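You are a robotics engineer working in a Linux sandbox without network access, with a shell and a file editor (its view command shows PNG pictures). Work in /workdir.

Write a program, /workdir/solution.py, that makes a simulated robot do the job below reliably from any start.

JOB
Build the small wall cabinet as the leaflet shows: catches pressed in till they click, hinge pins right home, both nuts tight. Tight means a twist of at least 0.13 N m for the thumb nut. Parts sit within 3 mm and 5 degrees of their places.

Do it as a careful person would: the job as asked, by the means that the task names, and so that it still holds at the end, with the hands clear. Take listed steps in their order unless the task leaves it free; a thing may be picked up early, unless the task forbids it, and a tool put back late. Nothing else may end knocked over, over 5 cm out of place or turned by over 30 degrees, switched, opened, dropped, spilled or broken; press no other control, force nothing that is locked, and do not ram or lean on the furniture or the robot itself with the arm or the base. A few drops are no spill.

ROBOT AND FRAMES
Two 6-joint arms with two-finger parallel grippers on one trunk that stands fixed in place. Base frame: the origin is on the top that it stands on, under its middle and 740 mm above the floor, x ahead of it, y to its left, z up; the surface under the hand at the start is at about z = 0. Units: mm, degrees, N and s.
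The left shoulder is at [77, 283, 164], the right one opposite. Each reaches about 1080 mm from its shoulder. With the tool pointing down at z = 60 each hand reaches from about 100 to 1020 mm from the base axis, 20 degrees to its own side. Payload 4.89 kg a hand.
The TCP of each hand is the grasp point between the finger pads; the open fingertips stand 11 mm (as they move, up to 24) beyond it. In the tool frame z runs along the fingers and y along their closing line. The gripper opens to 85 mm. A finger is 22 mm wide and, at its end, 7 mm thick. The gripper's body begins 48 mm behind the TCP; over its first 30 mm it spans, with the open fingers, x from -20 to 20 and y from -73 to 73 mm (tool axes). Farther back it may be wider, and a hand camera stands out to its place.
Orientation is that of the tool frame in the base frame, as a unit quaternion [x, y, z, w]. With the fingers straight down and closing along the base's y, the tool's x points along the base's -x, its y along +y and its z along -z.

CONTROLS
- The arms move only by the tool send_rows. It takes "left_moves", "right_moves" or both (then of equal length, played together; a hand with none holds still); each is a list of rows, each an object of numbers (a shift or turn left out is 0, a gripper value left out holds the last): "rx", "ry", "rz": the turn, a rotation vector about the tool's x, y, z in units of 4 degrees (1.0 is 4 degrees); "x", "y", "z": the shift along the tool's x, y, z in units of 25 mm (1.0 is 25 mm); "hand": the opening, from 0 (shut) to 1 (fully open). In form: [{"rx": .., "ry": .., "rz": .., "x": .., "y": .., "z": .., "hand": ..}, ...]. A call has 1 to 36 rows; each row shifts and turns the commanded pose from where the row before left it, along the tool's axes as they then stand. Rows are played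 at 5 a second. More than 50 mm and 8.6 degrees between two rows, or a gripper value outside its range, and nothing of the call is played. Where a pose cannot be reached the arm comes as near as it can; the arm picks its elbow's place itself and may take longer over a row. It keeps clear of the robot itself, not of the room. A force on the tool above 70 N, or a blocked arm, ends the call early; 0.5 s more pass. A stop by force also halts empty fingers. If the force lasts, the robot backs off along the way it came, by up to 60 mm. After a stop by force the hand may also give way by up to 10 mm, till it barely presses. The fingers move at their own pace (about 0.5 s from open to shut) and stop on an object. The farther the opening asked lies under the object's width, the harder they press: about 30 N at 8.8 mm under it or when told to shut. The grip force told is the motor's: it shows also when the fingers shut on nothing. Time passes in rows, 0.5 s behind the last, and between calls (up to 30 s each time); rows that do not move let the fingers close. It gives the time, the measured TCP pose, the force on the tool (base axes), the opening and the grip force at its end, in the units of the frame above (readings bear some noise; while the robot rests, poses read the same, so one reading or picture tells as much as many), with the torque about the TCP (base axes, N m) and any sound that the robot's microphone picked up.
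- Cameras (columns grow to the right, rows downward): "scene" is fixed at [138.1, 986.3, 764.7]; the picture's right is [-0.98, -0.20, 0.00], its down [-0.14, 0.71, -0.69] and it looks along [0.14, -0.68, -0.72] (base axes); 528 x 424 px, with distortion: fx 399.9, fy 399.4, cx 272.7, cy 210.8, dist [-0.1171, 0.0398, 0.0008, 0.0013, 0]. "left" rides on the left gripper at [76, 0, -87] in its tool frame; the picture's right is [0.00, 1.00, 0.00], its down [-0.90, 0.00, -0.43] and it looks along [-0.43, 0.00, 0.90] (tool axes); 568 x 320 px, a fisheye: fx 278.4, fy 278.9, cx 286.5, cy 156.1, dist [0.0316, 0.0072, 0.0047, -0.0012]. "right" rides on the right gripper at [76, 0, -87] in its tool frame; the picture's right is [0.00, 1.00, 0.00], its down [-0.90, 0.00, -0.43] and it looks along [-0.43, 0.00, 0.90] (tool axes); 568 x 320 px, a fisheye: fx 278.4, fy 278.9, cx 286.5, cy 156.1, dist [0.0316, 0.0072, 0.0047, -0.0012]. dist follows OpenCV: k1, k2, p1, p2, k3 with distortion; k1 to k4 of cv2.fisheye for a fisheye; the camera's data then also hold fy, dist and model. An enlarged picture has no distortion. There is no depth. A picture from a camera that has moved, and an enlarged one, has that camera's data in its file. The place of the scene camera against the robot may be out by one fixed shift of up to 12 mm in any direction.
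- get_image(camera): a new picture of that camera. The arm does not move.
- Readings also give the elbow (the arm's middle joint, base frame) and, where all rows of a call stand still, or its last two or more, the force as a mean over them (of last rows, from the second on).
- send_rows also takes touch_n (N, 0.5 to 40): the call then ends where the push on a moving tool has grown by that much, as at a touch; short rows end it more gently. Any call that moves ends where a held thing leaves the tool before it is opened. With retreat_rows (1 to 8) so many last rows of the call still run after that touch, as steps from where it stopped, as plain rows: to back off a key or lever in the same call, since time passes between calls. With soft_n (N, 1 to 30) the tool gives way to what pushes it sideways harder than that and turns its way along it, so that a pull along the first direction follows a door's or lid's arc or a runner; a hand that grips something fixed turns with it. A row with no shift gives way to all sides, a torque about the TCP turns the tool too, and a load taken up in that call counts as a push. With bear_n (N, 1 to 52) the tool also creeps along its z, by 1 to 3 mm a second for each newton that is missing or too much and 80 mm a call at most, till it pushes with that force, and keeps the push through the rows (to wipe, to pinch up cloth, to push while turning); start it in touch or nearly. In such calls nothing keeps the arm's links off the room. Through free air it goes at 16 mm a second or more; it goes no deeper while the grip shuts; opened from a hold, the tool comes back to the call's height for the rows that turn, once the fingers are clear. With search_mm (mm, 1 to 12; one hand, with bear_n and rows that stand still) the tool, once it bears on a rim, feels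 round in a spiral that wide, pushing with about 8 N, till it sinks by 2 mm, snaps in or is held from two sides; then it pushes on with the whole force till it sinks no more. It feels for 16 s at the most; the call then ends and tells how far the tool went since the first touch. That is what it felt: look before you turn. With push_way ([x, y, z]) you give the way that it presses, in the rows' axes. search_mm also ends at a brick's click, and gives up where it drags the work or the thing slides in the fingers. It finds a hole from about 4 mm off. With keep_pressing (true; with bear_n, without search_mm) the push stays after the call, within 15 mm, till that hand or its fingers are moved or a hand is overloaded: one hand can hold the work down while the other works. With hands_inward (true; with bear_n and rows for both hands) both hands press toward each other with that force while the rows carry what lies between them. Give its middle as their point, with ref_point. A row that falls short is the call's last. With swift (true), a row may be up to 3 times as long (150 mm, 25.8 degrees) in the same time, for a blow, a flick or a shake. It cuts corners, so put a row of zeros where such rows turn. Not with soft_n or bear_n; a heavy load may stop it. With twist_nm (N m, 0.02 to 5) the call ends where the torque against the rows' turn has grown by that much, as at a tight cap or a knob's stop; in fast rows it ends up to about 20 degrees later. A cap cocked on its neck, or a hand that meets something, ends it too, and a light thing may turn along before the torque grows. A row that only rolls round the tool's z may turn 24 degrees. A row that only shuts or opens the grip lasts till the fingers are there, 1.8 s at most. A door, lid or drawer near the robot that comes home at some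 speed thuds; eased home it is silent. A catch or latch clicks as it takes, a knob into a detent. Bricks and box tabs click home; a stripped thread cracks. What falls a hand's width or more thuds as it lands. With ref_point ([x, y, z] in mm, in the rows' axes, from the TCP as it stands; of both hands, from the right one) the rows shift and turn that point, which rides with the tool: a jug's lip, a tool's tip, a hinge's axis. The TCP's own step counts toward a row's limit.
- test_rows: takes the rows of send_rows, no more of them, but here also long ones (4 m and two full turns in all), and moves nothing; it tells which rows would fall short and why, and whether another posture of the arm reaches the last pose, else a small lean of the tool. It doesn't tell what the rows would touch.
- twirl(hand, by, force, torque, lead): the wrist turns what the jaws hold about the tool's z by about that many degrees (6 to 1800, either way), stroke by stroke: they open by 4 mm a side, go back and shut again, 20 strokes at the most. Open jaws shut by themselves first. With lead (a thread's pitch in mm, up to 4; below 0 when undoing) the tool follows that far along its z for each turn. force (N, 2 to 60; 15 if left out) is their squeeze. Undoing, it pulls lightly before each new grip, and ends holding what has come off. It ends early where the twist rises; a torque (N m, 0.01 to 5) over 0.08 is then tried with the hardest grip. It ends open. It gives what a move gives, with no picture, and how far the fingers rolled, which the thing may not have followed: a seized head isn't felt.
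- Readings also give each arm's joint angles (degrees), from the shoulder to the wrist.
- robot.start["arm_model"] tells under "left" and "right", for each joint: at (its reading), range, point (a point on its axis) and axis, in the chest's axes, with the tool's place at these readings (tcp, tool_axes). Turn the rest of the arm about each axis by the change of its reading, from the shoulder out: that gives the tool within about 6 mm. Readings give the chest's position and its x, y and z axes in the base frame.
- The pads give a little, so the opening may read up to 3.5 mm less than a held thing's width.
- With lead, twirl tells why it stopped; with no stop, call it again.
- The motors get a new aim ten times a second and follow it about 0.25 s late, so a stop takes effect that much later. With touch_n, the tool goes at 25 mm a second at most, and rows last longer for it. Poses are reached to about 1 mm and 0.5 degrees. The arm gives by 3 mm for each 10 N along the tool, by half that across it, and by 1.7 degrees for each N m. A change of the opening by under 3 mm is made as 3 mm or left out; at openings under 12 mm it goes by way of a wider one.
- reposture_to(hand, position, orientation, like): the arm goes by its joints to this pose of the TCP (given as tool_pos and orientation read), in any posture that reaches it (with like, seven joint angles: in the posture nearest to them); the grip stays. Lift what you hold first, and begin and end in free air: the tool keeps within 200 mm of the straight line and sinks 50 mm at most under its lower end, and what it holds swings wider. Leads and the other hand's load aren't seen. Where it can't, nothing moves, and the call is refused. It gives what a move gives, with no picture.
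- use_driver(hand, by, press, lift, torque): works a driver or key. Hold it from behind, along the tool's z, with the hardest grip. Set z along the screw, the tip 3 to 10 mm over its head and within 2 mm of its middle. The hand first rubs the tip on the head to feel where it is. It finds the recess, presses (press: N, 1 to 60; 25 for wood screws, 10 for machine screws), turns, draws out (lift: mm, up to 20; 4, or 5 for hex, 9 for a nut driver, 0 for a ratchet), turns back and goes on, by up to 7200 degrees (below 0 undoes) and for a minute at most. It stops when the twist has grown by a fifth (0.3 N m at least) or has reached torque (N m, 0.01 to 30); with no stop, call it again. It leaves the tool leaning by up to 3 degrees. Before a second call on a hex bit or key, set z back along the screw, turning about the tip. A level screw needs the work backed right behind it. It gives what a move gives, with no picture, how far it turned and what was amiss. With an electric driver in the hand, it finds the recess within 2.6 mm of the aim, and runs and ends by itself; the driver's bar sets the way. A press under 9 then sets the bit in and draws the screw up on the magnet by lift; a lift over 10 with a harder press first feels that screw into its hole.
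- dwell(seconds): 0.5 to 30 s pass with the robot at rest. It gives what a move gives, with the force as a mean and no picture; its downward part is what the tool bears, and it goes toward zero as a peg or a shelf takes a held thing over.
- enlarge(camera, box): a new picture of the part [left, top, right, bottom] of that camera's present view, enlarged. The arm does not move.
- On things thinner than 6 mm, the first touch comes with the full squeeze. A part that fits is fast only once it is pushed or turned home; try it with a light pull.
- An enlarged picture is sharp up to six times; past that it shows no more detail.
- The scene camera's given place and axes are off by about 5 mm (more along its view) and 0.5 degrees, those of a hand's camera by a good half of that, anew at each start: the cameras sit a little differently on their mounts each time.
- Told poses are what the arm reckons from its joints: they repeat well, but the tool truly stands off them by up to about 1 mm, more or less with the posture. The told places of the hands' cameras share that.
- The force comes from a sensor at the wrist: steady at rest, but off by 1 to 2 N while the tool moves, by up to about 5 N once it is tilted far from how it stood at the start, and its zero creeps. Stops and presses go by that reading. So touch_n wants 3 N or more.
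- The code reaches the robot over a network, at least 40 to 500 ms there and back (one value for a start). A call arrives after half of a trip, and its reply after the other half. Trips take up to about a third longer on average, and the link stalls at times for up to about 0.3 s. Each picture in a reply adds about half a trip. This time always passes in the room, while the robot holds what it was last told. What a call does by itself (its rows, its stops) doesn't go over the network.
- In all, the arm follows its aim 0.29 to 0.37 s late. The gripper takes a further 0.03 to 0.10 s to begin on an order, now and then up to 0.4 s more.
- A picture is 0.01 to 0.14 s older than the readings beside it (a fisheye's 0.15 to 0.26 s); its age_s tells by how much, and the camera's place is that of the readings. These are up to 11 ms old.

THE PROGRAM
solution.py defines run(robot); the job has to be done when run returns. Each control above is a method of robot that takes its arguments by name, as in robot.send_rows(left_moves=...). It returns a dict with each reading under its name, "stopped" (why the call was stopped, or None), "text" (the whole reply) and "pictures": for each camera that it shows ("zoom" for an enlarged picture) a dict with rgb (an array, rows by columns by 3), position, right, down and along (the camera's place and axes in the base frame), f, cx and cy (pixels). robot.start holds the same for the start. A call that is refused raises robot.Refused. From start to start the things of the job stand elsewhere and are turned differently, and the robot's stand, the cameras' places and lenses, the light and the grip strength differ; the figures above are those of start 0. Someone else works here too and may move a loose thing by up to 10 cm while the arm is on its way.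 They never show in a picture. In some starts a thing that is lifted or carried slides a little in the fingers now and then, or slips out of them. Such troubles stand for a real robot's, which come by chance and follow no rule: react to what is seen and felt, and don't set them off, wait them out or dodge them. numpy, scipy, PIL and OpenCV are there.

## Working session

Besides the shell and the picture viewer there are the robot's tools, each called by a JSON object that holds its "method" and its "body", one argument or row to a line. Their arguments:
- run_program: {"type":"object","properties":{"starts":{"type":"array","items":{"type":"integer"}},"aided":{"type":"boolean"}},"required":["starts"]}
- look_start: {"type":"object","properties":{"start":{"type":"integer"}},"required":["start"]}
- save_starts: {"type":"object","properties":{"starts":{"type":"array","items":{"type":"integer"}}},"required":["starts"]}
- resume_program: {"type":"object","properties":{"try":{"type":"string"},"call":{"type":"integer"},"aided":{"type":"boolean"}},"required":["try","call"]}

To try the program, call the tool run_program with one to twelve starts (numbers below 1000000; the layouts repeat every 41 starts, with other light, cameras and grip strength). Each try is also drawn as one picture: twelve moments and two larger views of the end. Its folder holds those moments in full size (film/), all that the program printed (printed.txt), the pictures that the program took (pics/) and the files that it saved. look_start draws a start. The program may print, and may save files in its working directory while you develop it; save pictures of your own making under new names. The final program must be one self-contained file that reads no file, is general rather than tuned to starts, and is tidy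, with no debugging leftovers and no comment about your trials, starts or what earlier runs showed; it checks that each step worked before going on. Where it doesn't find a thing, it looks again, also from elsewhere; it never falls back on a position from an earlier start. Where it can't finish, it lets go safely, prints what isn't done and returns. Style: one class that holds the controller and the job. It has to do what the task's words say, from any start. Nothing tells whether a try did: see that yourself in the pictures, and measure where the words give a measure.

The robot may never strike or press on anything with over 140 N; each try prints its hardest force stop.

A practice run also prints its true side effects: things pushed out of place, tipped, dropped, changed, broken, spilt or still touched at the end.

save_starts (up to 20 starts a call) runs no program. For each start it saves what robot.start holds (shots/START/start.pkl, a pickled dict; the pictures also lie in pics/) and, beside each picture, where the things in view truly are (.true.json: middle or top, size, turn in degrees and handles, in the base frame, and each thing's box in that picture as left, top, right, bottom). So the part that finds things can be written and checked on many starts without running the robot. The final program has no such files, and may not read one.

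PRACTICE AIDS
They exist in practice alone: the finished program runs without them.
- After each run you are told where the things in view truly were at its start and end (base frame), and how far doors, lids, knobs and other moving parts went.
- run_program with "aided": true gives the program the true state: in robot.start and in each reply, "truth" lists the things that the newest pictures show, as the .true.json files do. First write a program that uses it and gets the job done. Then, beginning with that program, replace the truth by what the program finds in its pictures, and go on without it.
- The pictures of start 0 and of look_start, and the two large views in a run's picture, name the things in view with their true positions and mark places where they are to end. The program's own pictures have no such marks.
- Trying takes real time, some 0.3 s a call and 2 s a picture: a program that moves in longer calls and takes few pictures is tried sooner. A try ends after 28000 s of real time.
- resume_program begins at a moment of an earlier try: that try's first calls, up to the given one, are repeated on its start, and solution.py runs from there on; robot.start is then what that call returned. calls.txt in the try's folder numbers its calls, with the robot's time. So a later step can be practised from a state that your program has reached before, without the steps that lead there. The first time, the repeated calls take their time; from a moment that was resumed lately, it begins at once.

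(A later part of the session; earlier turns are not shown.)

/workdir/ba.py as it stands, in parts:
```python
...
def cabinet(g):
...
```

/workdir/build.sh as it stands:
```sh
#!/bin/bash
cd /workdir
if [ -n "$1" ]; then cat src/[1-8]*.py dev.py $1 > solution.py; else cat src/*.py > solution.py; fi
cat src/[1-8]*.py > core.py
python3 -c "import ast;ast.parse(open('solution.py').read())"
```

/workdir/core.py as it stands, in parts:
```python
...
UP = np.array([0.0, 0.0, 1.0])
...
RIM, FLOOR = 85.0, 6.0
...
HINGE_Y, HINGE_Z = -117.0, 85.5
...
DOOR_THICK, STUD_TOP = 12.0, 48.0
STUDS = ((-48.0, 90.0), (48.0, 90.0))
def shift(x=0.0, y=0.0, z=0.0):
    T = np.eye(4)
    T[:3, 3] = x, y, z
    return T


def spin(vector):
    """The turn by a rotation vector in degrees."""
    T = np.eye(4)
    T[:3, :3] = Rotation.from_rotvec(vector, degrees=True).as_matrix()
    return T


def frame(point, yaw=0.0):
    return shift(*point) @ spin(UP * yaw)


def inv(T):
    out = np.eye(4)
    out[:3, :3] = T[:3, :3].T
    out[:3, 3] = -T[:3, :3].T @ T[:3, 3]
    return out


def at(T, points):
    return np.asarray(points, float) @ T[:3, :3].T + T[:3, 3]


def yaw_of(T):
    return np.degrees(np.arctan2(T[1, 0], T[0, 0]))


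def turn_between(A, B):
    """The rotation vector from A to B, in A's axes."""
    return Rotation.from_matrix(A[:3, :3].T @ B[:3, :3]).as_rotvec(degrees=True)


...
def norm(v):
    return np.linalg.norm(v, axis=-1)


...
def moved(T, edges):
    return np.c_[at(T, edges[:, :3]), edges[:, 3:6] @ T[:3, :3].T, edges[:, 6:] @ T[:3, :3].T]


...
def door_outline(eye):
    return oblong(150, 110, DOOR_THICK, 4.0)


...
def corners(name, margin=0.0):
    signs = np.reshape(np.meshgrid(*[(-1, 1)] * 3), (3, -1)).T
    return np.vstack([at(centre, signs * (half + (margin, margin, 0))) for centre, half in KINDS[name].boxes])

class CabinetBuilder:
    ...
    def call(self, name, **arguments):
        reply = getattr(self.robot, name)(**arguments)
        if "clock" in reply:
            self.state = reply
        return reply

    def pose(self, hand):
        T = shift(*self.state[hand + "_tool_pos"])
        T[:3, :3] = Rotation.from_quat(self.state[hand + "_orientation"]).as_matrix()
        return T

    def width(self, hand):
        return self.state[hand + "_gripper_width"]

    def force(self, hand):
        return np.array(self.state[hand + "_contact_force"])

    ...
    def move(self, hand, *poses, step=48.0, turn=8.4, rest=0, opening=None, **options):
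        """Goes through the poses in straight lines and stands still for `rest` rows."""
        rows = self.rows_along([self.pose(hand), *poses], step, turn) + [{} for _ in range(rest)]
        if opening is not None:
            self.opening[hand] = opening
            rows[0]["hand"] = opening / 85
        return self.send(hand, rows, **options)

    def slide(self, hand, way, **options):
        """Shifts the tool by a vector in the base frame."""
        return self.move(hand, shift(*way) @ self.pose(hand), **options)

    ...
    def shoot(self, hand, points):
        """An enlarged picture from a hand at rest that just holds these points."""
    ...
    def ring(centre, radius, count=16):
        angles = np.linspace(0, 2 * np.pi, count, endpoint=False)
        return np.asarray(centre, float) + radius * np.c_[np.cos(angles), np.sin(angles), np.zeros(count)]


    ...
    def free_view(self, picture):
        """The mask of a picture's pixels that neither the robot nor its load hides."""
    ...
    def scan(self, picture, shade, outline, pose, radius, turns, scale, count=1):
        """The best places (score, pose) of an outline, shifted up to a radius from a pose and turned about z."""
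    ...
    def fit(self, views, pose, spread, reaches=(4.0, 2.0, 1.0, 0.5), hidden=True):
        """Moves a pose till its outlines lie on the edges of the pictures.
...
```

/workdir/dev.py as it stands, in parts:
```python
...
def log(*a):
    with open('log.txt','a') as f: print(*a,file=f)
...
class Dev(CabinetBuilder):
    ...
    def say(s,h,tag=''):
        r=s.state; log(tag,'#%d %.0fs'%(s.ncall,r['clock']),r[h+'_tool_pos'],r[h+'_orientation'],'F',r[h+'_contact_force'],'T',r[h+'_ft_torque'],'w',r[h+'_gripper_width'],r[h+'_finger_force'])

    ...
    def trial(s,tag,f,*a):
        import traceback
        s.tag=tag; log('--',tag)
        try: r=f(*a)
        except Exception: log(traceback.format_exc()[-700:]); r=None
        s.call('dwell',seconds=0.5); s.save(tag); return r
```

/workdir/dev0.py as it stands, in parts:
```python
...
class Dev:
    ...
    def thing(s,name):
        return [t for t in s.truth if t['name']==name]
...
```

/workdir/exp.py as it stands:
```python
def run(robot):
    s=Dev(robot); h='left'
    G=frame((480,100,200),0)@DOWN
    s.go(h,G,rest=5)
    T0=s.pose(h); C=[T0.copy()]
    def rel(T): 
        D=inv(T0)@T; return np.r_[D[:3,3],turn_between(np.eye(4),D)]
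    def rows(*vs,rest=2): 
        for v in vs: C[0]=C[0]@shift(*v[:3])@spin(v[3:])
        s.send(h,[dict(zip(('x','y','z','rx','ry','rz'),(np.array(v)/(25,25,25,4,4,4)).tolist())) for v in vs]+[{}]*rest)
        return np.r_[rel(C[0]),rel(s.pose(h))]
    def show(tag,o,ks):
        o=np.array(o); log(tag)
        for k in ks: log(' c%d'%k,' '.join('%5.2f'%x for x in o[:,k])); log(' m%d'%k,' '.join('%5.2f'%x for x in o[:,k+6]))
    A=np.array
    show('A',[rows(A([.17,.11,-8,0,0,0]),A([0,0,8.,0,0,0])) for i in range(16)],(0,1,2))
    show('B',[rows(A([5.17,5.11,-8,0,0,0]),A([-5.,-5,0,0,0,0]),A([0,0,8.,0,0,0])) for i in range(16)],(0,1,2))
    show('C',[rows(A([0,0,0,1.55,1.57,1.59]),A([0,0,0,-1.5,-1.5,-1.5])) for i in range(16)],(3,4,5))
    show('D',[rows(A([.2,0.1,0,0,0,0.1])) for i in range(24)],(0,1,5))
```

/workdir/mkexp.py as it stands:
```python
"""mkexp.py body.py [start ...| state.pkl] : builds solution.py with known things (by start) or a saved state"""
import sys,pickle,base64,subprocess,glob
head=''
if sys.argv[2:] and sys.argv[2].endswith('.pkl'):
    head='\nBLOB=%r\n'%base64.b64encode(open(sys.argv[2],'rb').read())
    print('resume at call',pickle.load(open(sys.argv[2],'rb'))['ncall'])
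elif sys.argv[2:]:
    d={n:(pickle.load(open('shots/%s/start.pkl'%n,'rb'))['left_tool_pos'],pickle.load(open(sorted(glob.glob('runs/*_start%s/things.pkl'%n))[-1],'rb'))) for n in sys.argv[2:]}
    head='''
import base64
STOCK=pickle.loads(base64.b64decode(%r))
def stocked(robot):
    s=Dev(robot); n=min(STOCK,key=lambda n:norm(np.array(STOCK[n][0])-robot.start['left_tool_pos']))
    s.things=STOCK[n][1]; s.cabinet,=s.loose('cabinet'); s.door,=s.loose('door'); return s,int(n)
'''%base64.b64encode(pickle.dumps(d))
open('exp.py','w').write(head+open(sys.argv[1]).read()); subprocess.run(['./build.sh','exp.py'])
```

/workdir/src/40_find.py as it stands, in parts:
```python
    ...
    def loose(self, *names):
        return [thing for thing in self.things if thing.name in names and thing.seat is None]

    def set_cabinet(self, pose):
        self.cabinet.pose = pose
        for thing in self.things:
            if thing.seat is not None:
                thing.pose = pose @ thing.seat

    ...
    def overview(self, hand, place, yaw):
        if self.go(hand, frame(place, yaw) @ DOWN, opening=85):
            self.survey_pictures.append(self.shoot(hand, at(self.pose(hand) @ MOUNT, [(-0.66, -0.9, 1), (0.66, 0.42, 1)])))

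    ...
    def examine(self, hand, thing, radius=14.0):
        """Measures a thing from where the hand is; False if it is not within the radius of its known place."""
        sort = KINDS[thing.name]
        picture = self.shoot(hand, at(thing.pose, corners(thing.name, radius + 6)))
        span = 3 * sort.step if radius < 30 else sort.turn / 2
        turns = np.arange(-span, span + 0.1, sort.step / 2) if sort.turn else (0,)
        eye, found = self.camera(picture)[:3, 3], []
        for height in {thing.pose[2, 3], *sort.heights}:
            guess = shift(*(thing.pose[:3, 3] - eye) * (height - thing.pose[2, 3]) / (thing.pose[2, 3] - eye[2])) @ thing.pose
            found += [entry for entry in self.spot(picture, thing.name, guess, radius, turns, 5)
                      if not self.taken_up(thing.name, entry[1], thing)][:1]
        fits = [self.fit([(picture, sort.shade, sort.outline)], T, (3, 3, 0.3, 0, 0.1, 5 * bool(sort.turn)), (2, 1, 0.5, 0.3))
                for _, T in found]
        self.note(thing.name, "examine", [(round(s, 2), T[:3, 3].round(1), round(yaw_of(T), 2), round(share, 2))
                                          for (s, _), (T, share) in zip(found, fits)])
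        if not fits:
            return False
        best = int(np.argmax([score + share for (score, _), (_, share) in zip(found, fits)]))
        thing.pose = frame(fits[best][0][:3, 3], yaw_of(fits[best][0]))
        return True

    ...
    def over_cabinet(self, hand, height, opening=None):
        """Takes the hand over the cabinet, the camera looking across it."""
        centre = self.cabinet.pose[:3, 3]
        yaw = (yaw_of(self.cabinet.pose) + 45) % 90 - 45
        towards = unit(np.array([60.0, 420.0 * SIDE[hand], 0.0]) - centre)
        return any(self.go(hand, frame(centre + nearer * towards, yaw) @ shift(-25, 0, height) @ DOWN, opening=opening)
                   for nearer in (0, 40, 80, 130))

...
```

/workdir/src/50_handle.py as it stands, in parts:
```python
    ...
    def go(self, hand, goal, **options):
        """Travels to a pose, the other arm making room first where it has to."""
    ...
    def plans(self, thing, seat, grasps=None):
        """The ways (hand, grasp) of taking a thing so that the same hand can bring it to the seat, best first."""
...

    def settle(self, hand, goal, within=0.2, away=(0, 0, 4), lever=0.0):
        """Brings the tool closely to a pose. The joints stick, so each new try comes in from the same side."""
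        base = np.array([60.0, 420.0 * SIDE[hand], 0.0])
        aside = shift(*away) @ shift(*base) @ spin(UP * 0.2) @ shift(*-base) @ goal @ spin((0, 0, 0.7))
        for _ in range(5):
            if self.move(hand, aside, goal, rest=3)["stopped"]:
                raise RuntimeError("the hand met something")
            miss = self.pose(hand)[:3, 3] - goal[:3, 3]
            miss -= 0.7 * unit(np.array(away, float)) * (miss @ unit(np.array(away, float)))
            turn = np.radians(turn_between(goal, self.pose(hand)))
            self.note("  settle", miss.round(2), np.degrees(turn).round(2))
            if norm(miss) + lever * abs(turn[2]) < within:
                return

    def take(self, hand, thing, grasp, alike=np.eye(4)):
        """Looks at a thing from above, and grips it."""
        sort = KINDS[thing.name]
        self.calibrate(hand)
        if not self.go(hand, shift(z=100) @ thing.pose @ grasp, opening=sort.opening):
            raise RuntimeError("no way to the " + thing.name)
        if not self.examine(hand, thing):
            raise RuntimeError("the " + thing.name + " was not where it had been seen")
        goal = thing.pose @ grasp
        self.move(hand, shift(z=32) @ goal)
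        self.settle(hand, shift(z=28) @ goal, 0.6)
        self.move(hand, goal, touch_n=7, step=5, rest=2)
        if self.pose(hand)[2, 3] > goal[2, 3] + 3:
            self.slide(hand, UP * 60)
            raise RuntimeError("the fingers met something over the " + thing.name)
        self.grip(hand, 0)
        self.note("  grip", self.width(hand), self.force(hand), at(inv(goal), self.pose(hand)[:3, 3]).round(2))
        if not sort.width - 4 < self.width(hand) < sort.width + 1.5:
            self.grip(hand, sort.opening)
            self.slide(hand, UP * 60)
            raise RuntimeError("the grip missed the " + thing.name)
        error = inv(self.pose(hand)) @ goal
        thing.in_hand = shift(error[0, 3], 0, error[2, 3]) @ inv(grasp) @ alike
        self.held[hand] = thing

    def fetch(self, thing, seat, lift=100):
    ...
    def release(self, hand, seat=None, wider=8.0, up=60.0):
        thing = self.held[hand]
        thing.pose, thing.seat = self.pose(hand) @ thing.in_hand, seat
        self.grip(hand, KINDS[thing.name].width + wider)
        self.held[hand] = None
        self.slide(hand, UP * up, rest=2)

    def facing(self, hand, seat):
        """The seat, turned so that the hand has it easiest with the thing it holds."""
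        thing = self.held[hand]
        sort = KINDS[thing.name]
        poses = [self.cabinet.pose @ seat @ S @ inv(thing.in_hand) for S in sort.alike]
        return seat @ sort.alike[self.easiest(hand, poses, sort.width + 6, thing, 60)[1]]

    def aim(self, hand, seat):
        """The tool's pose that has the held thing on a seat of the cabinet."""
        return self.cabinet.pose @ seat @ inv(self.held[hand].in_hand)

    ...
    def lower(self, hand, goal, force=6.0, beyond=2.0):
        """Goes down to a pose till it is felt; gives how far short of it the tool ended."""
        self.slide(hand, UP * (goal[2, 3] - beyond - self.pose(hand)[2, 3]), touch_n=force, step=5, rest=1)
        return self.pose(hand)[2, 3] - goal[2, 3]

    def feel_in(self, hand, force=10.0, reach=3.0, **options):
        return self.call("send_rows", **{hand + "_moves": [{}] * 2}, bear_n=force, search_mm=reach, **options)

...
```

{"method": "run_program", "body": {
  "starts": [12]
}}

```text
start 12: the program ran to its end; ended at 126 s after 74 calls; force stops 0; side effects: none; picture: runs/015_start12/film.png
truly, at the start (base frame, mm): small cabinet middle [408.0, 117.0, 46.0], turned -88.0 degrees; slotted shelf middle [345.0, -192.0, 42.0], turned 20.0 degrees; slotted shelf middle [358.0, -225.0, 42.0], turned 20.0 degrees; long divider middle [333.0, -160.0, 35.0], turned 20.0 degrees; guard rail middle [370.0, -258.0, 22.0], turned -70.0 degrees; guard rail middle [382.0, -291.0, 22.0], turned -70.0 degrees; guard rail middle [394.0, -324.0, 22.0], turned -70.0 degrees; small cabinet door middle [447.0, 510.0, 51.0], turned -160.0 degrees; hinge pin middle [231.0, 285.0, 24.0], turned 17.0 degrees; spacer middle [358.0, 303.0, 10.0], turned 82.0 degrees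; hinge pin middle [244.0, -36.0, 24.0], turned 167.0 degrees; spacer middle [168.0, 144.0, 10.0], turned 2.0 degrees; pull bar middle [406.0, -356.0, 22.0], turned 20.0 degrees; magnet catch middle [237.0, 143.0, 12.0], turned -88.0 degrees; thumb nut middle [108.0, 239.0, 9.0], turned 78.0 degrees; magnet catch middle [150.0, 202.0, 7.0], turned 47.0 degrees
truly, at the end (base frame, mm): small cabinet middle [408.0, 117.0, 46.0], turned -88.0 degrees; slotted shelf middle [345.0, -192.0, 42.0], turned 20.0 degrees; slotted shelf middle [358.0, -225.0, 42.0], turned 20.0 degrees; long divider middle [333.0, -160.0, 35.0], turned 20.0 degrees; guard rail middle [370.0, -258.0, 22.0], turned -70.0 degrees; guard rail middle [382.0, -291.0, 22.0], turned -70.0 degrees; guard rail middle [394.0, -324.0, 22.0], turned -70.0 degrees; small cabinet door middle [447.0, 510.0, 51.0], turned -160.0 degrees; hinge pin middle [231.0, 285.0, 24.0], turned 17.0 degrees; spacer middle [358.0, 303.0, 10.0], turned 82.0 degrees; hinge pin middle [244.0, -36.0, 24.0], turned 167.0 degrees; spacer middle [168.0, 144.0, 10.0], turned 2.0 degrees; pull bar middle [406.0, -356.0, 22.0], turned 20.0 degrees; magnet catch middle [237.0, 143.0, 12.0], turned -88.0 degrees; thumb nut middle [108.0, 239.0, 9.0], turned 78.0 degrees; magnet catch middle [150.0, 202.0, 7.0], turned 47.0 degrees
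```

```bash
cd /workdir && cut -c1-200 runs/015_start12/log.txt
```

```text
A
 c0  0.17  0.34  0.51  0.68  0.85  1.02  1.19  1.36  1.53  1.70  1.87  2.04  2.21  2.38  2.55  2.72
 m0  0.70  0.60  1.20  1.00  1.70  1.00  1.70  1.70  1.50  2.20  2.20  2.60  2.40  2.30  2.70  2.90
 c1  0.11  0.22  0.33  0.44  0.55  0.66  0.77  0.88  0.99  1.10  1.21  1.32  1.43  1.54  1.65  1.76
 m1  0.30  0.30  0.40  0.30  0.80  0.40  1.50  1.50  1.40  1.60  1.60  1.70  1.60  1.50  1.70  1.70
 c2  0.00  0.00  0.00  0.00  0.00  0.00  0.00  0.00  0.00  0.00  0.00  0.00  0.00  0.00  0.00  0.00
 m2 -0.20  0.20  0.00 -0.20 -0.60  0.30  0.00  0.00 -0.10  0.00  0.00  0.00 -0.40 -0.20 -0.30 -0.10
B
 c0  2.89  3.06  3.23  3.40  3.57  3.74  3.91  4.08  4.25  4.42  4.59  4.76  4.93  5.10  5.27  5.44
 m0  3.70  3.60  4.10  4.30  4.60  4.50  5.20  4.90  5.20  5.50  5.30  5.60  5.90  5.80  6.30  6.80
 c1  1.87  1.98  2.09  2.20  2.31  2.42  2.53  2.64  2.75  2.86  2.97  3.08  3.19  3.30  3.41  3.52
 m1  2.00  1.90  2.50  2.20  2.30  2.40  2.50  2.60  2.90  3.00  3.10  3.30  3.40  3.40  3.60  3.40
 c2  0.00  0.00  0.00  0.00  0.00  0.00  0.00  0.00  0.00  0.00  0.00  0.00  0.00  0.00  0.00  0.00
 m2 -0.40  0.10  0.00  0.10  0.20 -0.10  0.10 -0.30  0.20 -0.20 -0.10  0.20 -0.50  0.20  0.10  0.00
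C
 c3  0.05  0.10  0.15  0.20  0.25  0.30  0.35  0.40  0.45  0.50  0.55  0.60  0.65  0.70  0.75  0.80
 m3  0.11  0.34  0.23  0.46  0.46  0.57  0.46  0.34  0.46  0.57  0.80  0.46  0.80  0.57  0.92  1.03
 c4  0.07  0.14  0.21  0.28  0.35  0.42  0.49  0.56  0.63  0.69  0.76  0.83  0.90  0.97  1.04  1.11
 m4  0.34  0.11  0.34  0.34  0.46  0.46  0.34  0.46  0.80  0.69  0.57  0.92  0.92  0.92  1.03  0.92
 c5  0.09  0.18  0.27  0.36  0.45  0.54  0.63  0.72  0.81  0.90  0.99  1.08  1.17  1.26  1.35  1.44
 m5  0.11  0.00  0.23  0.34  0.46  0.34  0.57  0.80  0.69  0.69  0.92  1.15  1.15  1.15  1.37  1.72
D
 c0  5.64  5.83  6.03  6.23  6.43  6.62  6.82  7.01  7.21  7.41  7.60  7.80  7.99  8.19  8.38  8.58  8.77  8.96  9.16  9.35  9.55  9.74  9.93 10.13
 m0  6.40  6.40  6.40  7.20  7.20  7.20  7.20  8.30  8.30  8.30  8.20  8.30  9.00  9.00  9.00  8.90  9.90  9.90  9.90  9.90 10.80 10.80 10.80 10.80
 c1  3.63  3.73  3.84  3.94  4.05  4.16  4.26  4.37  4.48  4.59  4.69  4.80  4.91  5.02  5.13  5.24  5.35  5.46  5.57  5.69  5.80  5.91  6.02  6.13
 m1  3.70  3.70  3.70  3.90  3.90  3.90  3.90  4.20  4.20  4.20  4.20  4.20  4.70  4.70  4.70  5.30  5.90  5.90  5.90  5.90  6.00  6.00  6.00  6.00
 c5  1.54  1.64  1.74  1.84  1.94  2.04  2.14  2.24  2.34  2.44  2.54  2.64  2.74  2.84  2.94  3.04  3.14  3.24  3.34  3.44  3.54  3.64  3.74  3.84
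 m5  1.72  1.72  1.72  1.72  1.72  2.18  2.18  2.18  2.18  2.18  2.75  2.75  2.75  2.75  2.75  3.21  3.21  3.21  3.21  3.21  3.67  3.67  3.67  3.67
```

```bash
cd /workdir
python3 - <<'E'
p='src/50_handle.py'; s=open(p).read()
old=s[s.index('    def settle'):s.index('    def take(')]
new='''    def settle(self, hand, goal, back=(0, 0, 4), turns=True):
        """Aims the tool closely at a pose. Each move ends a little off at random, so the misses are averaged."""
        self.move(hand, goal, rest=3)
        for count in range(1, 7):
            T = self.pose(hand)
            turn = turn_between(T, goal) * turns
            askew = abs(turn[2]) > 0.13 or norm(turn) > 0.4
            end = shift(*(goal - T)[:3, 3] / count) @ T @ spin(turn * askew)
            if self.move(hand, shift(*back) @ end @ spin(UP * 1.2 * askew), end, rest=3)["stopped"]:
                raise RuntimeError("the hand met something")
            if count > 1 and not askew:
                return

'''
s=s.replace(old,new).replace("self.settle(hand, shift(z=28) @ goal, 0.6)\n        self.move(hand, goal, touch_n=7, step=5, rest=2)","self.settle(hand, shift(z=28) @ goal)\n        self.slide(hand, UP * -28, touch_n=7, step=5, rest=2)").replace("        self.move(hand, shift(z=32) @ goal)\n","")
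open(p,'w').write(s)
p='src/40_find.py'; s=open(p).read()
s=s.replace("[(-0.66, -0.9, 1), (0.66, 0.42, 1)]","[(-198, -270, 300), (198, 126, 300)]")
s=s.replace("int(np.argmax([score + share for (score, _), (_, share) in zip(found, fits)]))","int(np.argmax([score + 0.1 * (abs(T[2, 3] - thing.pose[2, 3]) < 1) for score, T in found]))")
open(p,'w').write(s)
E
cat > e3.py <<'E'
def wide(s,h,t=1.3,dv=-.45): return s.shoot(h,at(s.pose(h)@s.mount[h],np.array([(-t,dv-t,1),(t,dv+t,1)])*100))
def held_door(s,h):
    p=s.shoot(h,at(s.pose(h),[(x,y,26) for x in(-40,190) for y in(-170,170)]))
    d=s.door; stud=shift(*at(inv(d.in_hand),(0,0,18)))
    s.held[h]=None; p['free']=s.free_view(p); s.held[h]=d
    sc,T=s.scan(p,lightness,lambda e:moved(inv(stud),door_outline(e)),p['tool']@d.in_hand@stud,3,np.arange(-12,12.1,1),1.5)[0]
    T2,share=s.fit([(p,lightness,lambda e:moved(inv(stud),door_outline(e)))],T,(1.5,1.5,1.5,1.5,1.5,2),(4,2,1,.5,.5))
    ch=inv(d.in_hand@stud)@inv(p['tool'])@T2
    log('#%d held door'%s.ncall,round(sc,2),round(share,2),ch[:3,3],turn_between(np.eye(4),ch),'tool tilt',p['tool'][:2,2]*57.3,'door tilt',T2[:2,2]*57.3)
    d.in_hand=inv(p['tool'])@T2@inv(stud)
    return p
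def door_try(s):
    seat=frame((0,0,RIM))
    h,g,a=s.plans(s.door,s.cabinet.pose@seat)[0]; log(h,g[:3,3],yaw_of(g))
    s.take(h,s.door,g,a)
    held_door(s,h)
    s.slide(h,UP*12,step=3,rest=3); s.slide(h,UP*100,step=15,rest=3); s.say(h,'lift')
    held_door(s,h)
    log(s.go(h,shift(z=40)@s.aim(h,seat),step=20,turn=3,rest=6)); s.say(h,'over')
    held_door(s,h)
    s.move(h,shift(z=22)@s.aim(h,seat),step=5,turn=1,rest=4)
    p=held_door(s,h)
    D=p['tool']@s.door.in_hand; hinge=(0,HINGE_Y,0)
    miss=at(s.cabinet.pose@seat,hinge)-at(D,hinge); log('hinge miss',miss,'yaw',yaw_of(D)-yaw_of(s.cabinet.pose))
    s.settle(h,shift(miss[0],miss[1],0)@s.pose(h),turns=False); s.say(h,'hover')
    for i in range(12):
        s.slide(h,UP*-2,rest=3); s.say(h,'down %.1f'%(at(s.pose(h)@s.door.in_hand,hinge)[2]-RIM))
        if s.force(h)[2]>3: break
    held_door(s,h)
    s.release(h,seat,wider=20,up=120); s.set_cabinet(s.cabinet.pose)
    s.over_cabinet(h,300); p=s.shoot(h,at(s.cabinet.pose,corners('cabinet',20)))
    T,share=s.fit([(p,lightness,door_outline)],s.door.pose,(3,3,3,1,1,1),(4,2,1,.5)); ch=inv(s.door.pose)@T
    log('door on cabinet',round(share,2),ch[:3,3],turn_between(np.eye(4),ch))
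def pin_try(s,side):
    seat=frame((side*134.5,HINGE_Y,HINGE_Z),90+90*side)
    pin=max(s.loose('pin'),key=lambda t:side*at(inv(s.cabinet.pose),t.pose[:3,3])[0])
    out=s.cabinet.pose[:3,0]*side
    h=s.fetch(pin,seat); seat=s.facing(h,seat); log(h,pin.in_hand[:3])
    log(s.go(h,shift(*out*58+UP*40)@s.aim(h,seat)))
    s.settle(h,shift(*out*55)@s.aim(h,seat),back=out*4)
    s.shoot(h,at(s.cabinet.pose,[(side*x,HINGE_Y+y,HINGE_Z) for x in(95,215) for y in(-15,15)]))
    goal=s.aim(h,seat); left=lambda:at(inv(s.cabinet.pose),s.pose(h)[:3,3])-at(inv(s.cabinet.pose),goal[:3,3])
    for i in range(22):
        s.slide(h,-out*3,rest=3); log('#%d'%s.ncall,'in',left(),'F',s.cabinet.pose[:3,:3].T@s.force(h),s.width(h))
        if abs(s.force(h)@out)>16: break
    s.shoot(h,at(s.cabinet.pose,[(side*x,HINGE_Y+y,HINGE_Z) for x in(95,175) for y in(-15,15)]))
    s.release(h,seat,up=60)
    s.shoot(h,at(s.cabinet.pose,[(side*x,HINGE_Y+y,HINGE_Z) for x in(95,185) for y in(-15,15)]))
def on_stud(s,name,stud,z,entry):
    seat=frame((*stud,RIM+z)); t=[t for t in s.loose(name) if s.plans(t,s.cabinet.pose@seat)][0]
    h=s.fetch(t,seat); seat=s.facing(h,seat)
    log(s.go(h,shift(z=entry+14)@s.aim(h,seat)))
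    s.shoot(h,np.vstack([s.ring(at(s.cabinet.pose,(*stud,RIM+STUD_TOP)),12),at(s.pose(h)@t.in_hand,corners(name,4))]))
    goal=s.aim(h,seat); s.settle(h,shift(z=entry+3)@goal)
    short=s.lower(h,goal,4); log('short',short)
    if short>2:
        s.feel_in(h,8); log('felt',at(inv(goal),s.pose(h)[:3,3]))
        if name!='nut': log('short',s.lower(h,goal,4))
    if name=='nut':
        for i in range(4):
            r=s.call('twirl',hand=h,by=900,force=15,torque=0.16,lead=1.0)
            if r['stopped']: break
        s.call('dwell',seconds=.5)
    s.release(h,seat); s.shoot(h,s.ring(at(s.cabinet.pose,(*stud,RIM+STUD_TOP)),20))
def run(robot):
    s,n=stocked(robot)
    s.trial('door',door_try,s)
    for side in (1,-1): s.trial('pin%d'%side,pin_try,s,side)
    for i in (0,1): s.trial('spacer%d'%i,on_stud,s,'spacer',STUDS[i],22,36)
    s.trial('bar',on_stud,s,'bar',(0,90),36,16)
    for i in (0,1): s.trial('nut%d'%i,on_stud,s,'nut',STUDS[i],48.5,8)
E
python3 mkexp.py e3.py 12 13
```

```text
(no output)
```

{"method": "run_program", "body": {
  "starts": [12,13],
  "aided": true
}}

```text
start 12: the program ran to its end; ended at 433 s after 150 calls; force stops 0; side effects: none; picture: runs/016_start12/film.png
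truly, at the start (base frame, mm): small cabinet middle [408.0, 117.0, 46.0], turned -88.0 degrees; slotted shelf middle [345.0, -192.0, 42.0], turned 20.0 degrees; slotted shelf middle [358.0, -225.0, 42.0], turned 20.0 degrees; long divider middle [333.0, -160.0, 35.0], turned 20.0 degrees; guard rail middle [370.0, -258.0, 22.0], turned -70.0 degrees; guard rail middle [382.0, -291.0, 22.0], turned -70.0 degrees; guard rail middle [394.0, -324.0, 22.0], turned -70.0 degrees; small cabinet door middle [447.0, 510.0, 51.0], turned -160.0 degrees; hinge pin middle [231.0, 285.0, 24.0], turned 17.0 degrees; spacer middle [358.0, 303.0, 10.0], turned 82.0 degrees; hinge pin middle [244.0, -36.0, 24.0], turned 167.0 degrees; spacer middle [168.0, 144.0, 10.0], turned 2.0 degrees; pull bar middle [406.0, -356.0, 22.0], turned 20.0 degrees; magnet catch middle [237.0, 143.0, 12.0], turned -88.0 degrees; thumb nut middle [108.0, 239.0, 9.0], turned 78.0 degrees; magnet catch middle [150.0, 202.0, 7.0], turned 47.0 degrees
truly, at the end (base frame, mm): small cabinet middle [406.0, 117.0, 46.0], turned -89.0 degrees; slotted shelf middle [345.0, -192.0, 42.0], turned 20.0 degrees; slotted shelf middle [358.0, -225.0, 42.0], turned 20.0 degrees; long divider middle [333.0, -160.0, 35.0], turned 20.0 degrees; guard rail middle [370.0, -258.0, 22.0], turned -70.0 degrees; guard rail middle [382.0, -291.0, 22.0], turned -70.0 degrees; guard rail middle [394.0, -324.0, 22.0], turned -70.0 degrees; small cabinet door middle [406.0, 118.0, 106.0], turned -89.0 degrees; hinge pin middle [231.0, 285.0, 24.0], turned 14.0 degrees; spacer middle [504.0, 73.0, 107.0], turned 8.0 degrees; hinge pin middle [244.0, -36.0, 24.0], turned 170.0 degrees; spacer middle [501.0, 169.0, 107.0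], turned 2.0 degrees; pull bar middle [406.0, -356.0, 22.0], turned 20.0 degrees; magnet catch middle [237.0, 143.0, 12.0], turned -88.0 degrees; thumb nut middle [501.0, 169.0, 133.0], turned 78.0 degrees; magnet catch middle [150.0, 202.0, 7.0], turned 47.0 degrees

start 13: the program ran to its end; ended at 458 s after 212 calls; force stops 0; side effects: none; picture: runs/016_start13/film.png
truly, at the start (base frame, mm): small cabinet middle [424.0, 134.0, 46.0], turned -78.0 degrees; slotted shelf middle [418.0, -130.0, 42.0], turned 6.0 degrees; slotted shelf middle [422.0, -165.0, 42.0], turned 6.0 degrees; long divider middle [415.0, -95.0, 35.0], turned 6.0 degrees; guard rail middle [426.0, -200.0, 22.0], turned -84.0 degrees; guard rail middle [430.0, -235.0, 22.0], turned -84.0 degrees; guard rail middle [434.0, -269.0, 22.0], turned -84.0 degrees; small cabinet door middle [344.0, 537.0, 51.0], turned -166.0 degrees; hinge pin middle [227.0, 330.0, 24.0], turned 16.0 degrees; spacer middle [176.0, 82.0, 10.0], turned -30.0 degrees; hinge pin middle [228.0, 9.0, 24.0], turned 165.0 degrees; spacer middle [71.0, 123.0, 10.0], turned 151.0 degrees; pull bar middle [356.0, -355.0, 4.0], turned 0.0 degrees; magnet catch middle [107.0, 196.0, 7.0], turned -68.0 degrees; thumb nut middle [172.0, 335.0, 9.0], turned -16.0 degrees; magnet catch middle [169.0, 211.0, 7.0], turned -29.0 degrees
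truly, at the end (base frame, mm): small cabinet middle [430.0, 125.0, 46.0], turned -77.0 degrees; slotted shelf middle [418.0, -130.0, 42.0], turned 6.0 degrees; slotted shelf middle [422.0, -165.0, 42.0], turned 6.0 degrees; long divider middle [415.0, -95.0, 35.0], turned 6.0 degrees; guard rail middle [426.0, -200.0, 22.0], turned -84.0 degrees; guard rail middle [430.0, -235.0, 22.0], turned -84.0 degrees; guard rail middle [434.0, -269.0, 22.0], turned -84.0 degrees; small cabinet door middle [430.0, 125.0, 106.0], turned -77.0 degrees; hinge pin middle [293.0, 233.0, 85.0], turned -174.0 degrees; spacer middle [508.0, 203.0, 107.0], turned -7.0 degrees; hinge pin middle [228.0, 9.0, 24.0], turned -180.0 degrees; spacer middle [527.0, 107.0, 107.0], turned -97.0 degrees; pull bar middle [356.0, -355.0, 4.0], turned 0.0 degrees; magnet catch middle [107.0, 196.0, 7.0], turned -68.0 degrees; thumb nut middle [172.0, 335.0, 9.0], turned -16.0 degrees; magnet catch middle [169.0, 211.0, 7.0], turned -29.0 degrees
```

```bash
cd /workdir && cut -c1-230 runs/016_start12/log.txt
```

```text
-- door
left [48.   90.   38.17] -28.07248693585297
#3 cabinet 0.79 0.99 [412.98 116.1   -3.  ] -88.46
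#9 mount left 0.95 [-0.46 -1.73 -2.95] [-0.17  0.38  0.1 ]
#9 cabinet 0.73 0.99 [414.25 116.77  -0.1 ] -88.39
#12 door examine [(0.7, array([452.7, 507.7,  26.3]), np.float64(-160.02), np.float64(0.48)), (0.83, array([449.1, 503.4,  30. ]), np.float64(-160.09), np.float64(0.97))]
  #16 23s send_rows l {'touch_n': 7} [434.9, 402.7, 68.2] F [-0.1, 0.4, -0.6] T [-0.07, -0.02, 0.0] w 30.0 | 
#17   grip 5.6 [-0.3  0.7 -0.3] [-0.32  0.46 -0.12]
#18 held door 0.62 0.97 [0.21 0.18 0.02] [0.14 0.42 0.1 ] tool tilt [-0.21 -0.04] door tilt [-0.23  0.03]
lift #20 32s [434.7, 401.0, 180.0] [0.071, 0.997, 0.0, -0.002] F [0.1, 0.1, -5.7] T [-0.44, 0.07, 0.0] w 5.6 26.3
#21 held door 0.49 0.97 [-0.15  0.01  0.19] [ 0.99 -0.36 -0.25] tool tilt [-0.18 -0.01] door tilt [-0.26  1.06]
True
over #23 42s [506.7, 72.9, 162.5] [-0.528, 0.849, 0.005, -0.005] F [0.2, 0.8, -4.2] T [-0.28, -0.37, 0.02] w 5.6 25.8
#24 held door 0.63 0.92 [ 0.17 -0.08 -0.31] [-0.03  0.02  0.41] tool tilt [-0.83  0.16] door tilt [-0.28 -0.28]
#26 held door 0.62 0.89 [ 0.04 -0.03 -0.11] [-0.06 -0.01 -0.02] tool tilt [-1.29 -0.3 ] door tilt [0.24 0.19]
hinge miss [  0.31   0.42 -22.62] yaw 0.028644963990473116
hover #29 53s [506.5, 72.2, 145.1] [-0.525, 0.851, 0.004, -0.011] F [-0.3, -0.1, -5.1] T [-0.17, -0.43, 0.0] w 5.6 26.2
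down 20.0 #30 55s [506.7, 72.0, 142.7] [-0.525, 0.851, 0.004, -0.011] F [-0.8, -0.1, -4.5] T [-0.16, -0.5, 0.01] w 5.6 26.0
down 17.8 #31 57s [506.5, 72.1, 140.5] [-0.525, 0.851, 0.004, -0.011] F [-0.2, -0.3, -5.0] T [-0.14, -0.41, 0.01] w 5.6 26.1
down 16.9 #32 59s [506.6, 72.0, 139.6] [-0.525, 0.851, 0.004, -0.011] F [-0.3, 0.4, -4.5] T [-0.24, -0.43, 0.01] w 5.6 26.1
down 14.4 #33 60s [506.6, 72.0, 137.1] [-0.525, 0.851, 0.004, -0.011] F [-0.5, 0.4, -4.4] T [-0.25, -0.46, 0.02] w 5.6 25.9
down 12.2 #34 62s [506.3, 72.1, 134.9] [-0.525, 0.851, 0.004, -0.011] F [-0.3, 1.2, -4.1] T [-0.36, -0.44, 0.01] w 5.6 25.5
down 10.1 #35 64s [506.5, 71.9, 132.8] [-0.525, 0.851, 0.004, -0.011] F [-0.1, 1.0, -4.7] T [-0.32, -0.41, 0.02] w 5.6 26.1
down 7.9 #36 66s [506.2, 71.9, 130.6] [-0.525, 0.851, 0.004, -0.011] F [-0.1, 0.5, -4.9] T [-0.27, -0.42, 0.02] w 5.6 25.4
down 6.7 #37 67s [506.3, 71.9, 129.4] [-0.525, 0.851, 0.004, -0.011] F [-0.4, 0.1, -4.6] T [-0.2, -0.45, 0.02] w 5.6 26.0
down 4.6 #38 69s [506.4, 71.8, 127.3] [-0.525, 0.851, 0.004, -0.011] F [-0.1, 0.4, -5.0] T [-0.25, -0.39, 0.01] w 5.6 26.3
down 2.3 #39 71s [505.7, 71.9, 125.0] [-0.525, 0.851, 0.004, -0.011] F [0.2, 0.0, -5.3] T [-0.18, -0.36, 0.0] w 5.6 25.4
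down 0.6 #40 72s [505.9, 71.8, 123.3] [-0.525, 0.851, 0.005, -0.01] F [0.1, 0.8, -2.5] T [-0.18, -0.39, 0.02] w 5.6 25.8
down 0.6 #41 74s [506.0, 71.8, 123.3] [-0.525, 0.851, 0.005, -0.01] F [-1.4, 1.2, 2.5] T [-0.17, -0.42, 0.04] w 5.6 25.9
#42 held door 0.67 0.96 [-0.22 -0.04  0.42] [ 0.07  0.06 -0.14] tool tilt [-1.24 -0.12] door tilt [ 0.12 -0.05]
door on cabinet 0.95 [0.28 0.28 0.15] [ 0.09 -0.02 -0.02]
  #48 86s dwell r {'seconds': 0.5} [526.7, -193.3, 270.5] F [-0.1, 0.1, 0.0] T [-0.03, -0.01, 0.0] w 85.3 | 
== door at call 48, 86 s
-- pin1
#51 pin examine [(0.89, array([243.7, -42.6,   6. ]), np.float64(89.48), np.float64(0.26))]
  #55 99s send_rows l {'touch_n': 7} [243.3, -72.2, 33.8] F [-0.7, 0.1, 0.7] T [-0.01, -0.08, 0.0] w 26.0 | stopped in row 6 (left hand): touch; 
Traceback (most recent call last):
  File "solution.py", line 1188, in trial
    try: r=f(*a)
           ~^^^^
  File "solution.py", line 1234, in pin_try
    h=s.fetch(pin,seat); seat=s.facing(h,seat); log(h,pin.in_hand[:3])
  File "solution.py", line 1041, in fetch
    self.take(hand, thing, grasp, alike)
    ~~~~~~~~~^^^^^^^^^^^^^^^^^^^^^^^^^^^
  File "solution.py", line 1025, in take
    raise RuntimeError("the fingers met something over the " + thing.name)
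RuntimeError: the fingers met something over the pin

  #57 102s dwell r {'seconds': 0.5} [526.7, -193.2, 270.4] F [-0.2, -0.2, 0.1] T [0.02, -0.04, 0.0] w 85.3 | 
== pin1 at call 57, 102 s
-- pin-1
#62 pin examine []
Traceback (most recent call last):
  File "solution.py", line 1188, in trial
    try: r=f(*a)
           ~^^^^
  File "solution.py", line 1234, in pin_try
    h=s.fetch(pin,seat); seat=s.facing(h,seat); log(h,pin.in_hand[:3])
  File "solution.py", line 1041, in fetch
    self.take(hand, thing, grasp, alike)
    ~~~~~~~~~^^^^^^^^^^^^^^^^^^^^^^^^^^^
  File "solution.py", line 1019, in take
    raise RuntimeError("the " + thing.name + " was not where it had been seen")
RuntimeError: the pin was not where it had been seen

  #63 116s dwell r {'seconds': 0.5} [306.2, -820.4, 339.6] F [-0.2, 0.0, -0.5] T [0.02, -0.02, -0.01] w 85.3 | 
== pin-1 at call 63, 116 s
-- spacer0
#66 spacer examine [(0.94, array([168.7, 143.8,  10.2]), np.float64(0.0), np.float64(1.0)), (0.93, array([165.4, 143.8,  19.9]), np.float64(0.0), np.float64(0.38))]
  #70 130s send_rows l {'touch_n': 7} [169.1, 143.5, 29.9] F [-0.8, 0.3, 0.0] T [-0.04, -0.13, 0.02] w 28.8 | 
#71   grip 14.0 [-1.   0.2  0. ] [-0.35 -0.26  0.49]
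True
  #80 147s send_rows l {'touch_n': 4} [503.6, 167.1, 126.9] F [-0.4, 0.1, 0.0] T [0.02, -0.04, 0.01] w 14.0 | stopped in row 10 (left hand): touch; 
short 0.3187970986793971
  #84 152s dwell r {'seconds': 0.5} [306.1, -820.4, 339.6] F [0.1, 0.3, -0.4] T [-0.03, 0.02, 0.0] w 85.3 | 
== spacer0 at call 84, 152 s
-- spacer1
#87 spacer examine [(0.94, array([358.2, 303.9,  10.2]), np.float64(0.0), np.float64(1.0)), (0.94, array([357.3, 300.3,  19.9]), np.float64(0.0), np.float64(0.38))]
  #91 166s send_rows l {'touch_n': 7} [358.4, 303.5, 30.2] F [0.5, 1.1, -0.6] T [-0.15, 0.06, 0.02] w 28.0 | 
#92   grip 14.0 [ 0.5  1.3 -0.3] [ 0.31 -0.3   0.17]
True
  #101 183s send_rows l {'touch_n': 4} [505.5, 71.5, 127.0] F [0.5, 0.5, 0.3] T [-0.06, 0.04, 0.02] w 14.0 | stopped in row 10 (left hand): touch; 
short 0.09864939098497416
  #105 188s dwell r {'seconds': 0.5} [306.1, -820.4, 339.6] F [-0.4, 0.3, -0.2] T [-0.03, -0.06, -0.01] w 85.3 | 
== spacer1 at call 105, 188 s
-- bar
Traceback (most recent call last):
  File "solution.py", line 1188, in trial
    try: r=f(*a)
           ~^^^^
  File "solution.py", line 1246, in on_stud
    seat=frame((*stud,RIM+z)); t=[t for t in s.loose(name) if s.plans(t,s.cabinet.pose@seat)][0]
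                                 ~~~~~~~~~~~~~~~~~~~~~~~~~~~~~~~~~~~~~~~~~~~~~~~~~~~~~~~~~~~~^^^
IndexError: list index out of range

  #106 189s dwell r {'seconds': 0.5} [306.1, -820.4, 339.6] F [-0.4, 0.3, -0.5] T [-0.03, -0.06, -0.01] w 85.3 | 
== bar at call 106, 189 s
-- nut0
#111 cabinet 0.63 0.92 [418.5  111.93  -3.38] -88.5
#117 mount right 0.77 [ 3.99  3.78 -3.14] [ 0.   -0.02  0.05]
#117 cabinet 0.71 0.92 [414.4  115.45  -1.25] -88.57
#122 nut examine [(0.91, array([108.5, 238.8,   8.6]), np.float64(0.0), np.float64(0.86)), (0.92, array([105.1, 239.2,  18.5]), np.float64(0.0), np.float64(0.42))]
  #126 226s send_rows r {'touch_n': 7} [108.4, 238.8, 27.3] F [-1.0, -0.1, 0.2] T [0.02, -0.15, 0.01] w 34.4 | 
#127   grip 19.6 [-0.8  0.4  0. ] [ 0.15 -0.11  0.43]
True
  #140 249s send_rows r {'touch_n': 4} [503.3, 165.7, 157.8] F [-0.5, 0.3, 1.2] T [0.0, -0.16, 0.02] w 19.6 | stopped in row 3 (right hand): touch; 
short 6.99241049248289
  #141 267s send_rows r {'bear_n': 8, 'search_mm': 3.0} [502.2, 168.0, 154.9] F [-1.1, -5.1, 9.3] T [0.01, -0.07, -0.03] w 19.2 | the right tool went since the first touch: [-1.2, 2.2, -2.9]
felt [ 0.77  2.34 -4.09]
  #142 328s twirl r {'hand': 'right', 'by': 900, 'force': 15, 'torque': 0.16, 'lead': 1.0} [502.2, 168.2, 151.9] F [-1.0, -0.2, -0.5] T [0.03, -0.13, 0.0] w 28.8 | fingers rolled: 900.0 / strokes: 7
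  #143 390s twirl r {'hand': 'right', 'by': 900, 'force': 15, 'torque': 0.16, 'lead': 1.0} [502.3, 168.3, 149.7] F [-1.1, -0.4, -0.1] T [0.06, -0.15, 0.0] w 28.8 | fingers rolled: 900.0 / strokes: 7
  #144 426s twirl r {'hand': 'right', 'by': 900, 'force': 15, 'torque': 0.16, 'lead': 1.0} [501.8, 168.7, 149.0] F [-1.4, -0.5, -0.1] T [0.05, -0.19, 0.0] w 29.3 | fingers rolled: 342.0 / strokes: 5 / stopped: the twist at the wri
  #145 427s dwell r {'seconds': 0.5} [501.8, 168.7, 149.0] F [-1.0, -0.5, -0.5] T [0.06, -0.13, -0.01] w 29.3 | 
  #149 432s dwell r {'seconds': 0.5} [501.7, 168.8, 208.9] F [-0.9, -0.3, -0.4] T [0.03, -0.12, -0.01] w 29.3 | 
== nut0 at call 149, 432 s
-- nut1
Traceback (most recent call last):
  File "solution.py", line 1188, in trial
    try: r=f(*a)
           ~^^^^
  File "solution.py", line 1246, in on_stud
    seat=frame((*stud,RIM+z)); t=[t for t in s.loose(name) if s.plans(t,s.cabinet.pose@seat)][0]
                                 ~~~~~~~~~~~~~~~~~~~~~~~~~~~~~~~~~~~~~~~~~~~~~~~~~~~~~~~~~~~~^^^
IndexError: list index out of range

  #150 433s dwell r {'seconds': 0.5} [501.7, 168.8, 208.9] F [-0.7, 0.0, 0.0] T [-0.02, -0.09, -0.01] w 29.3 | 
== nut1 at call 150, 433 s
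```

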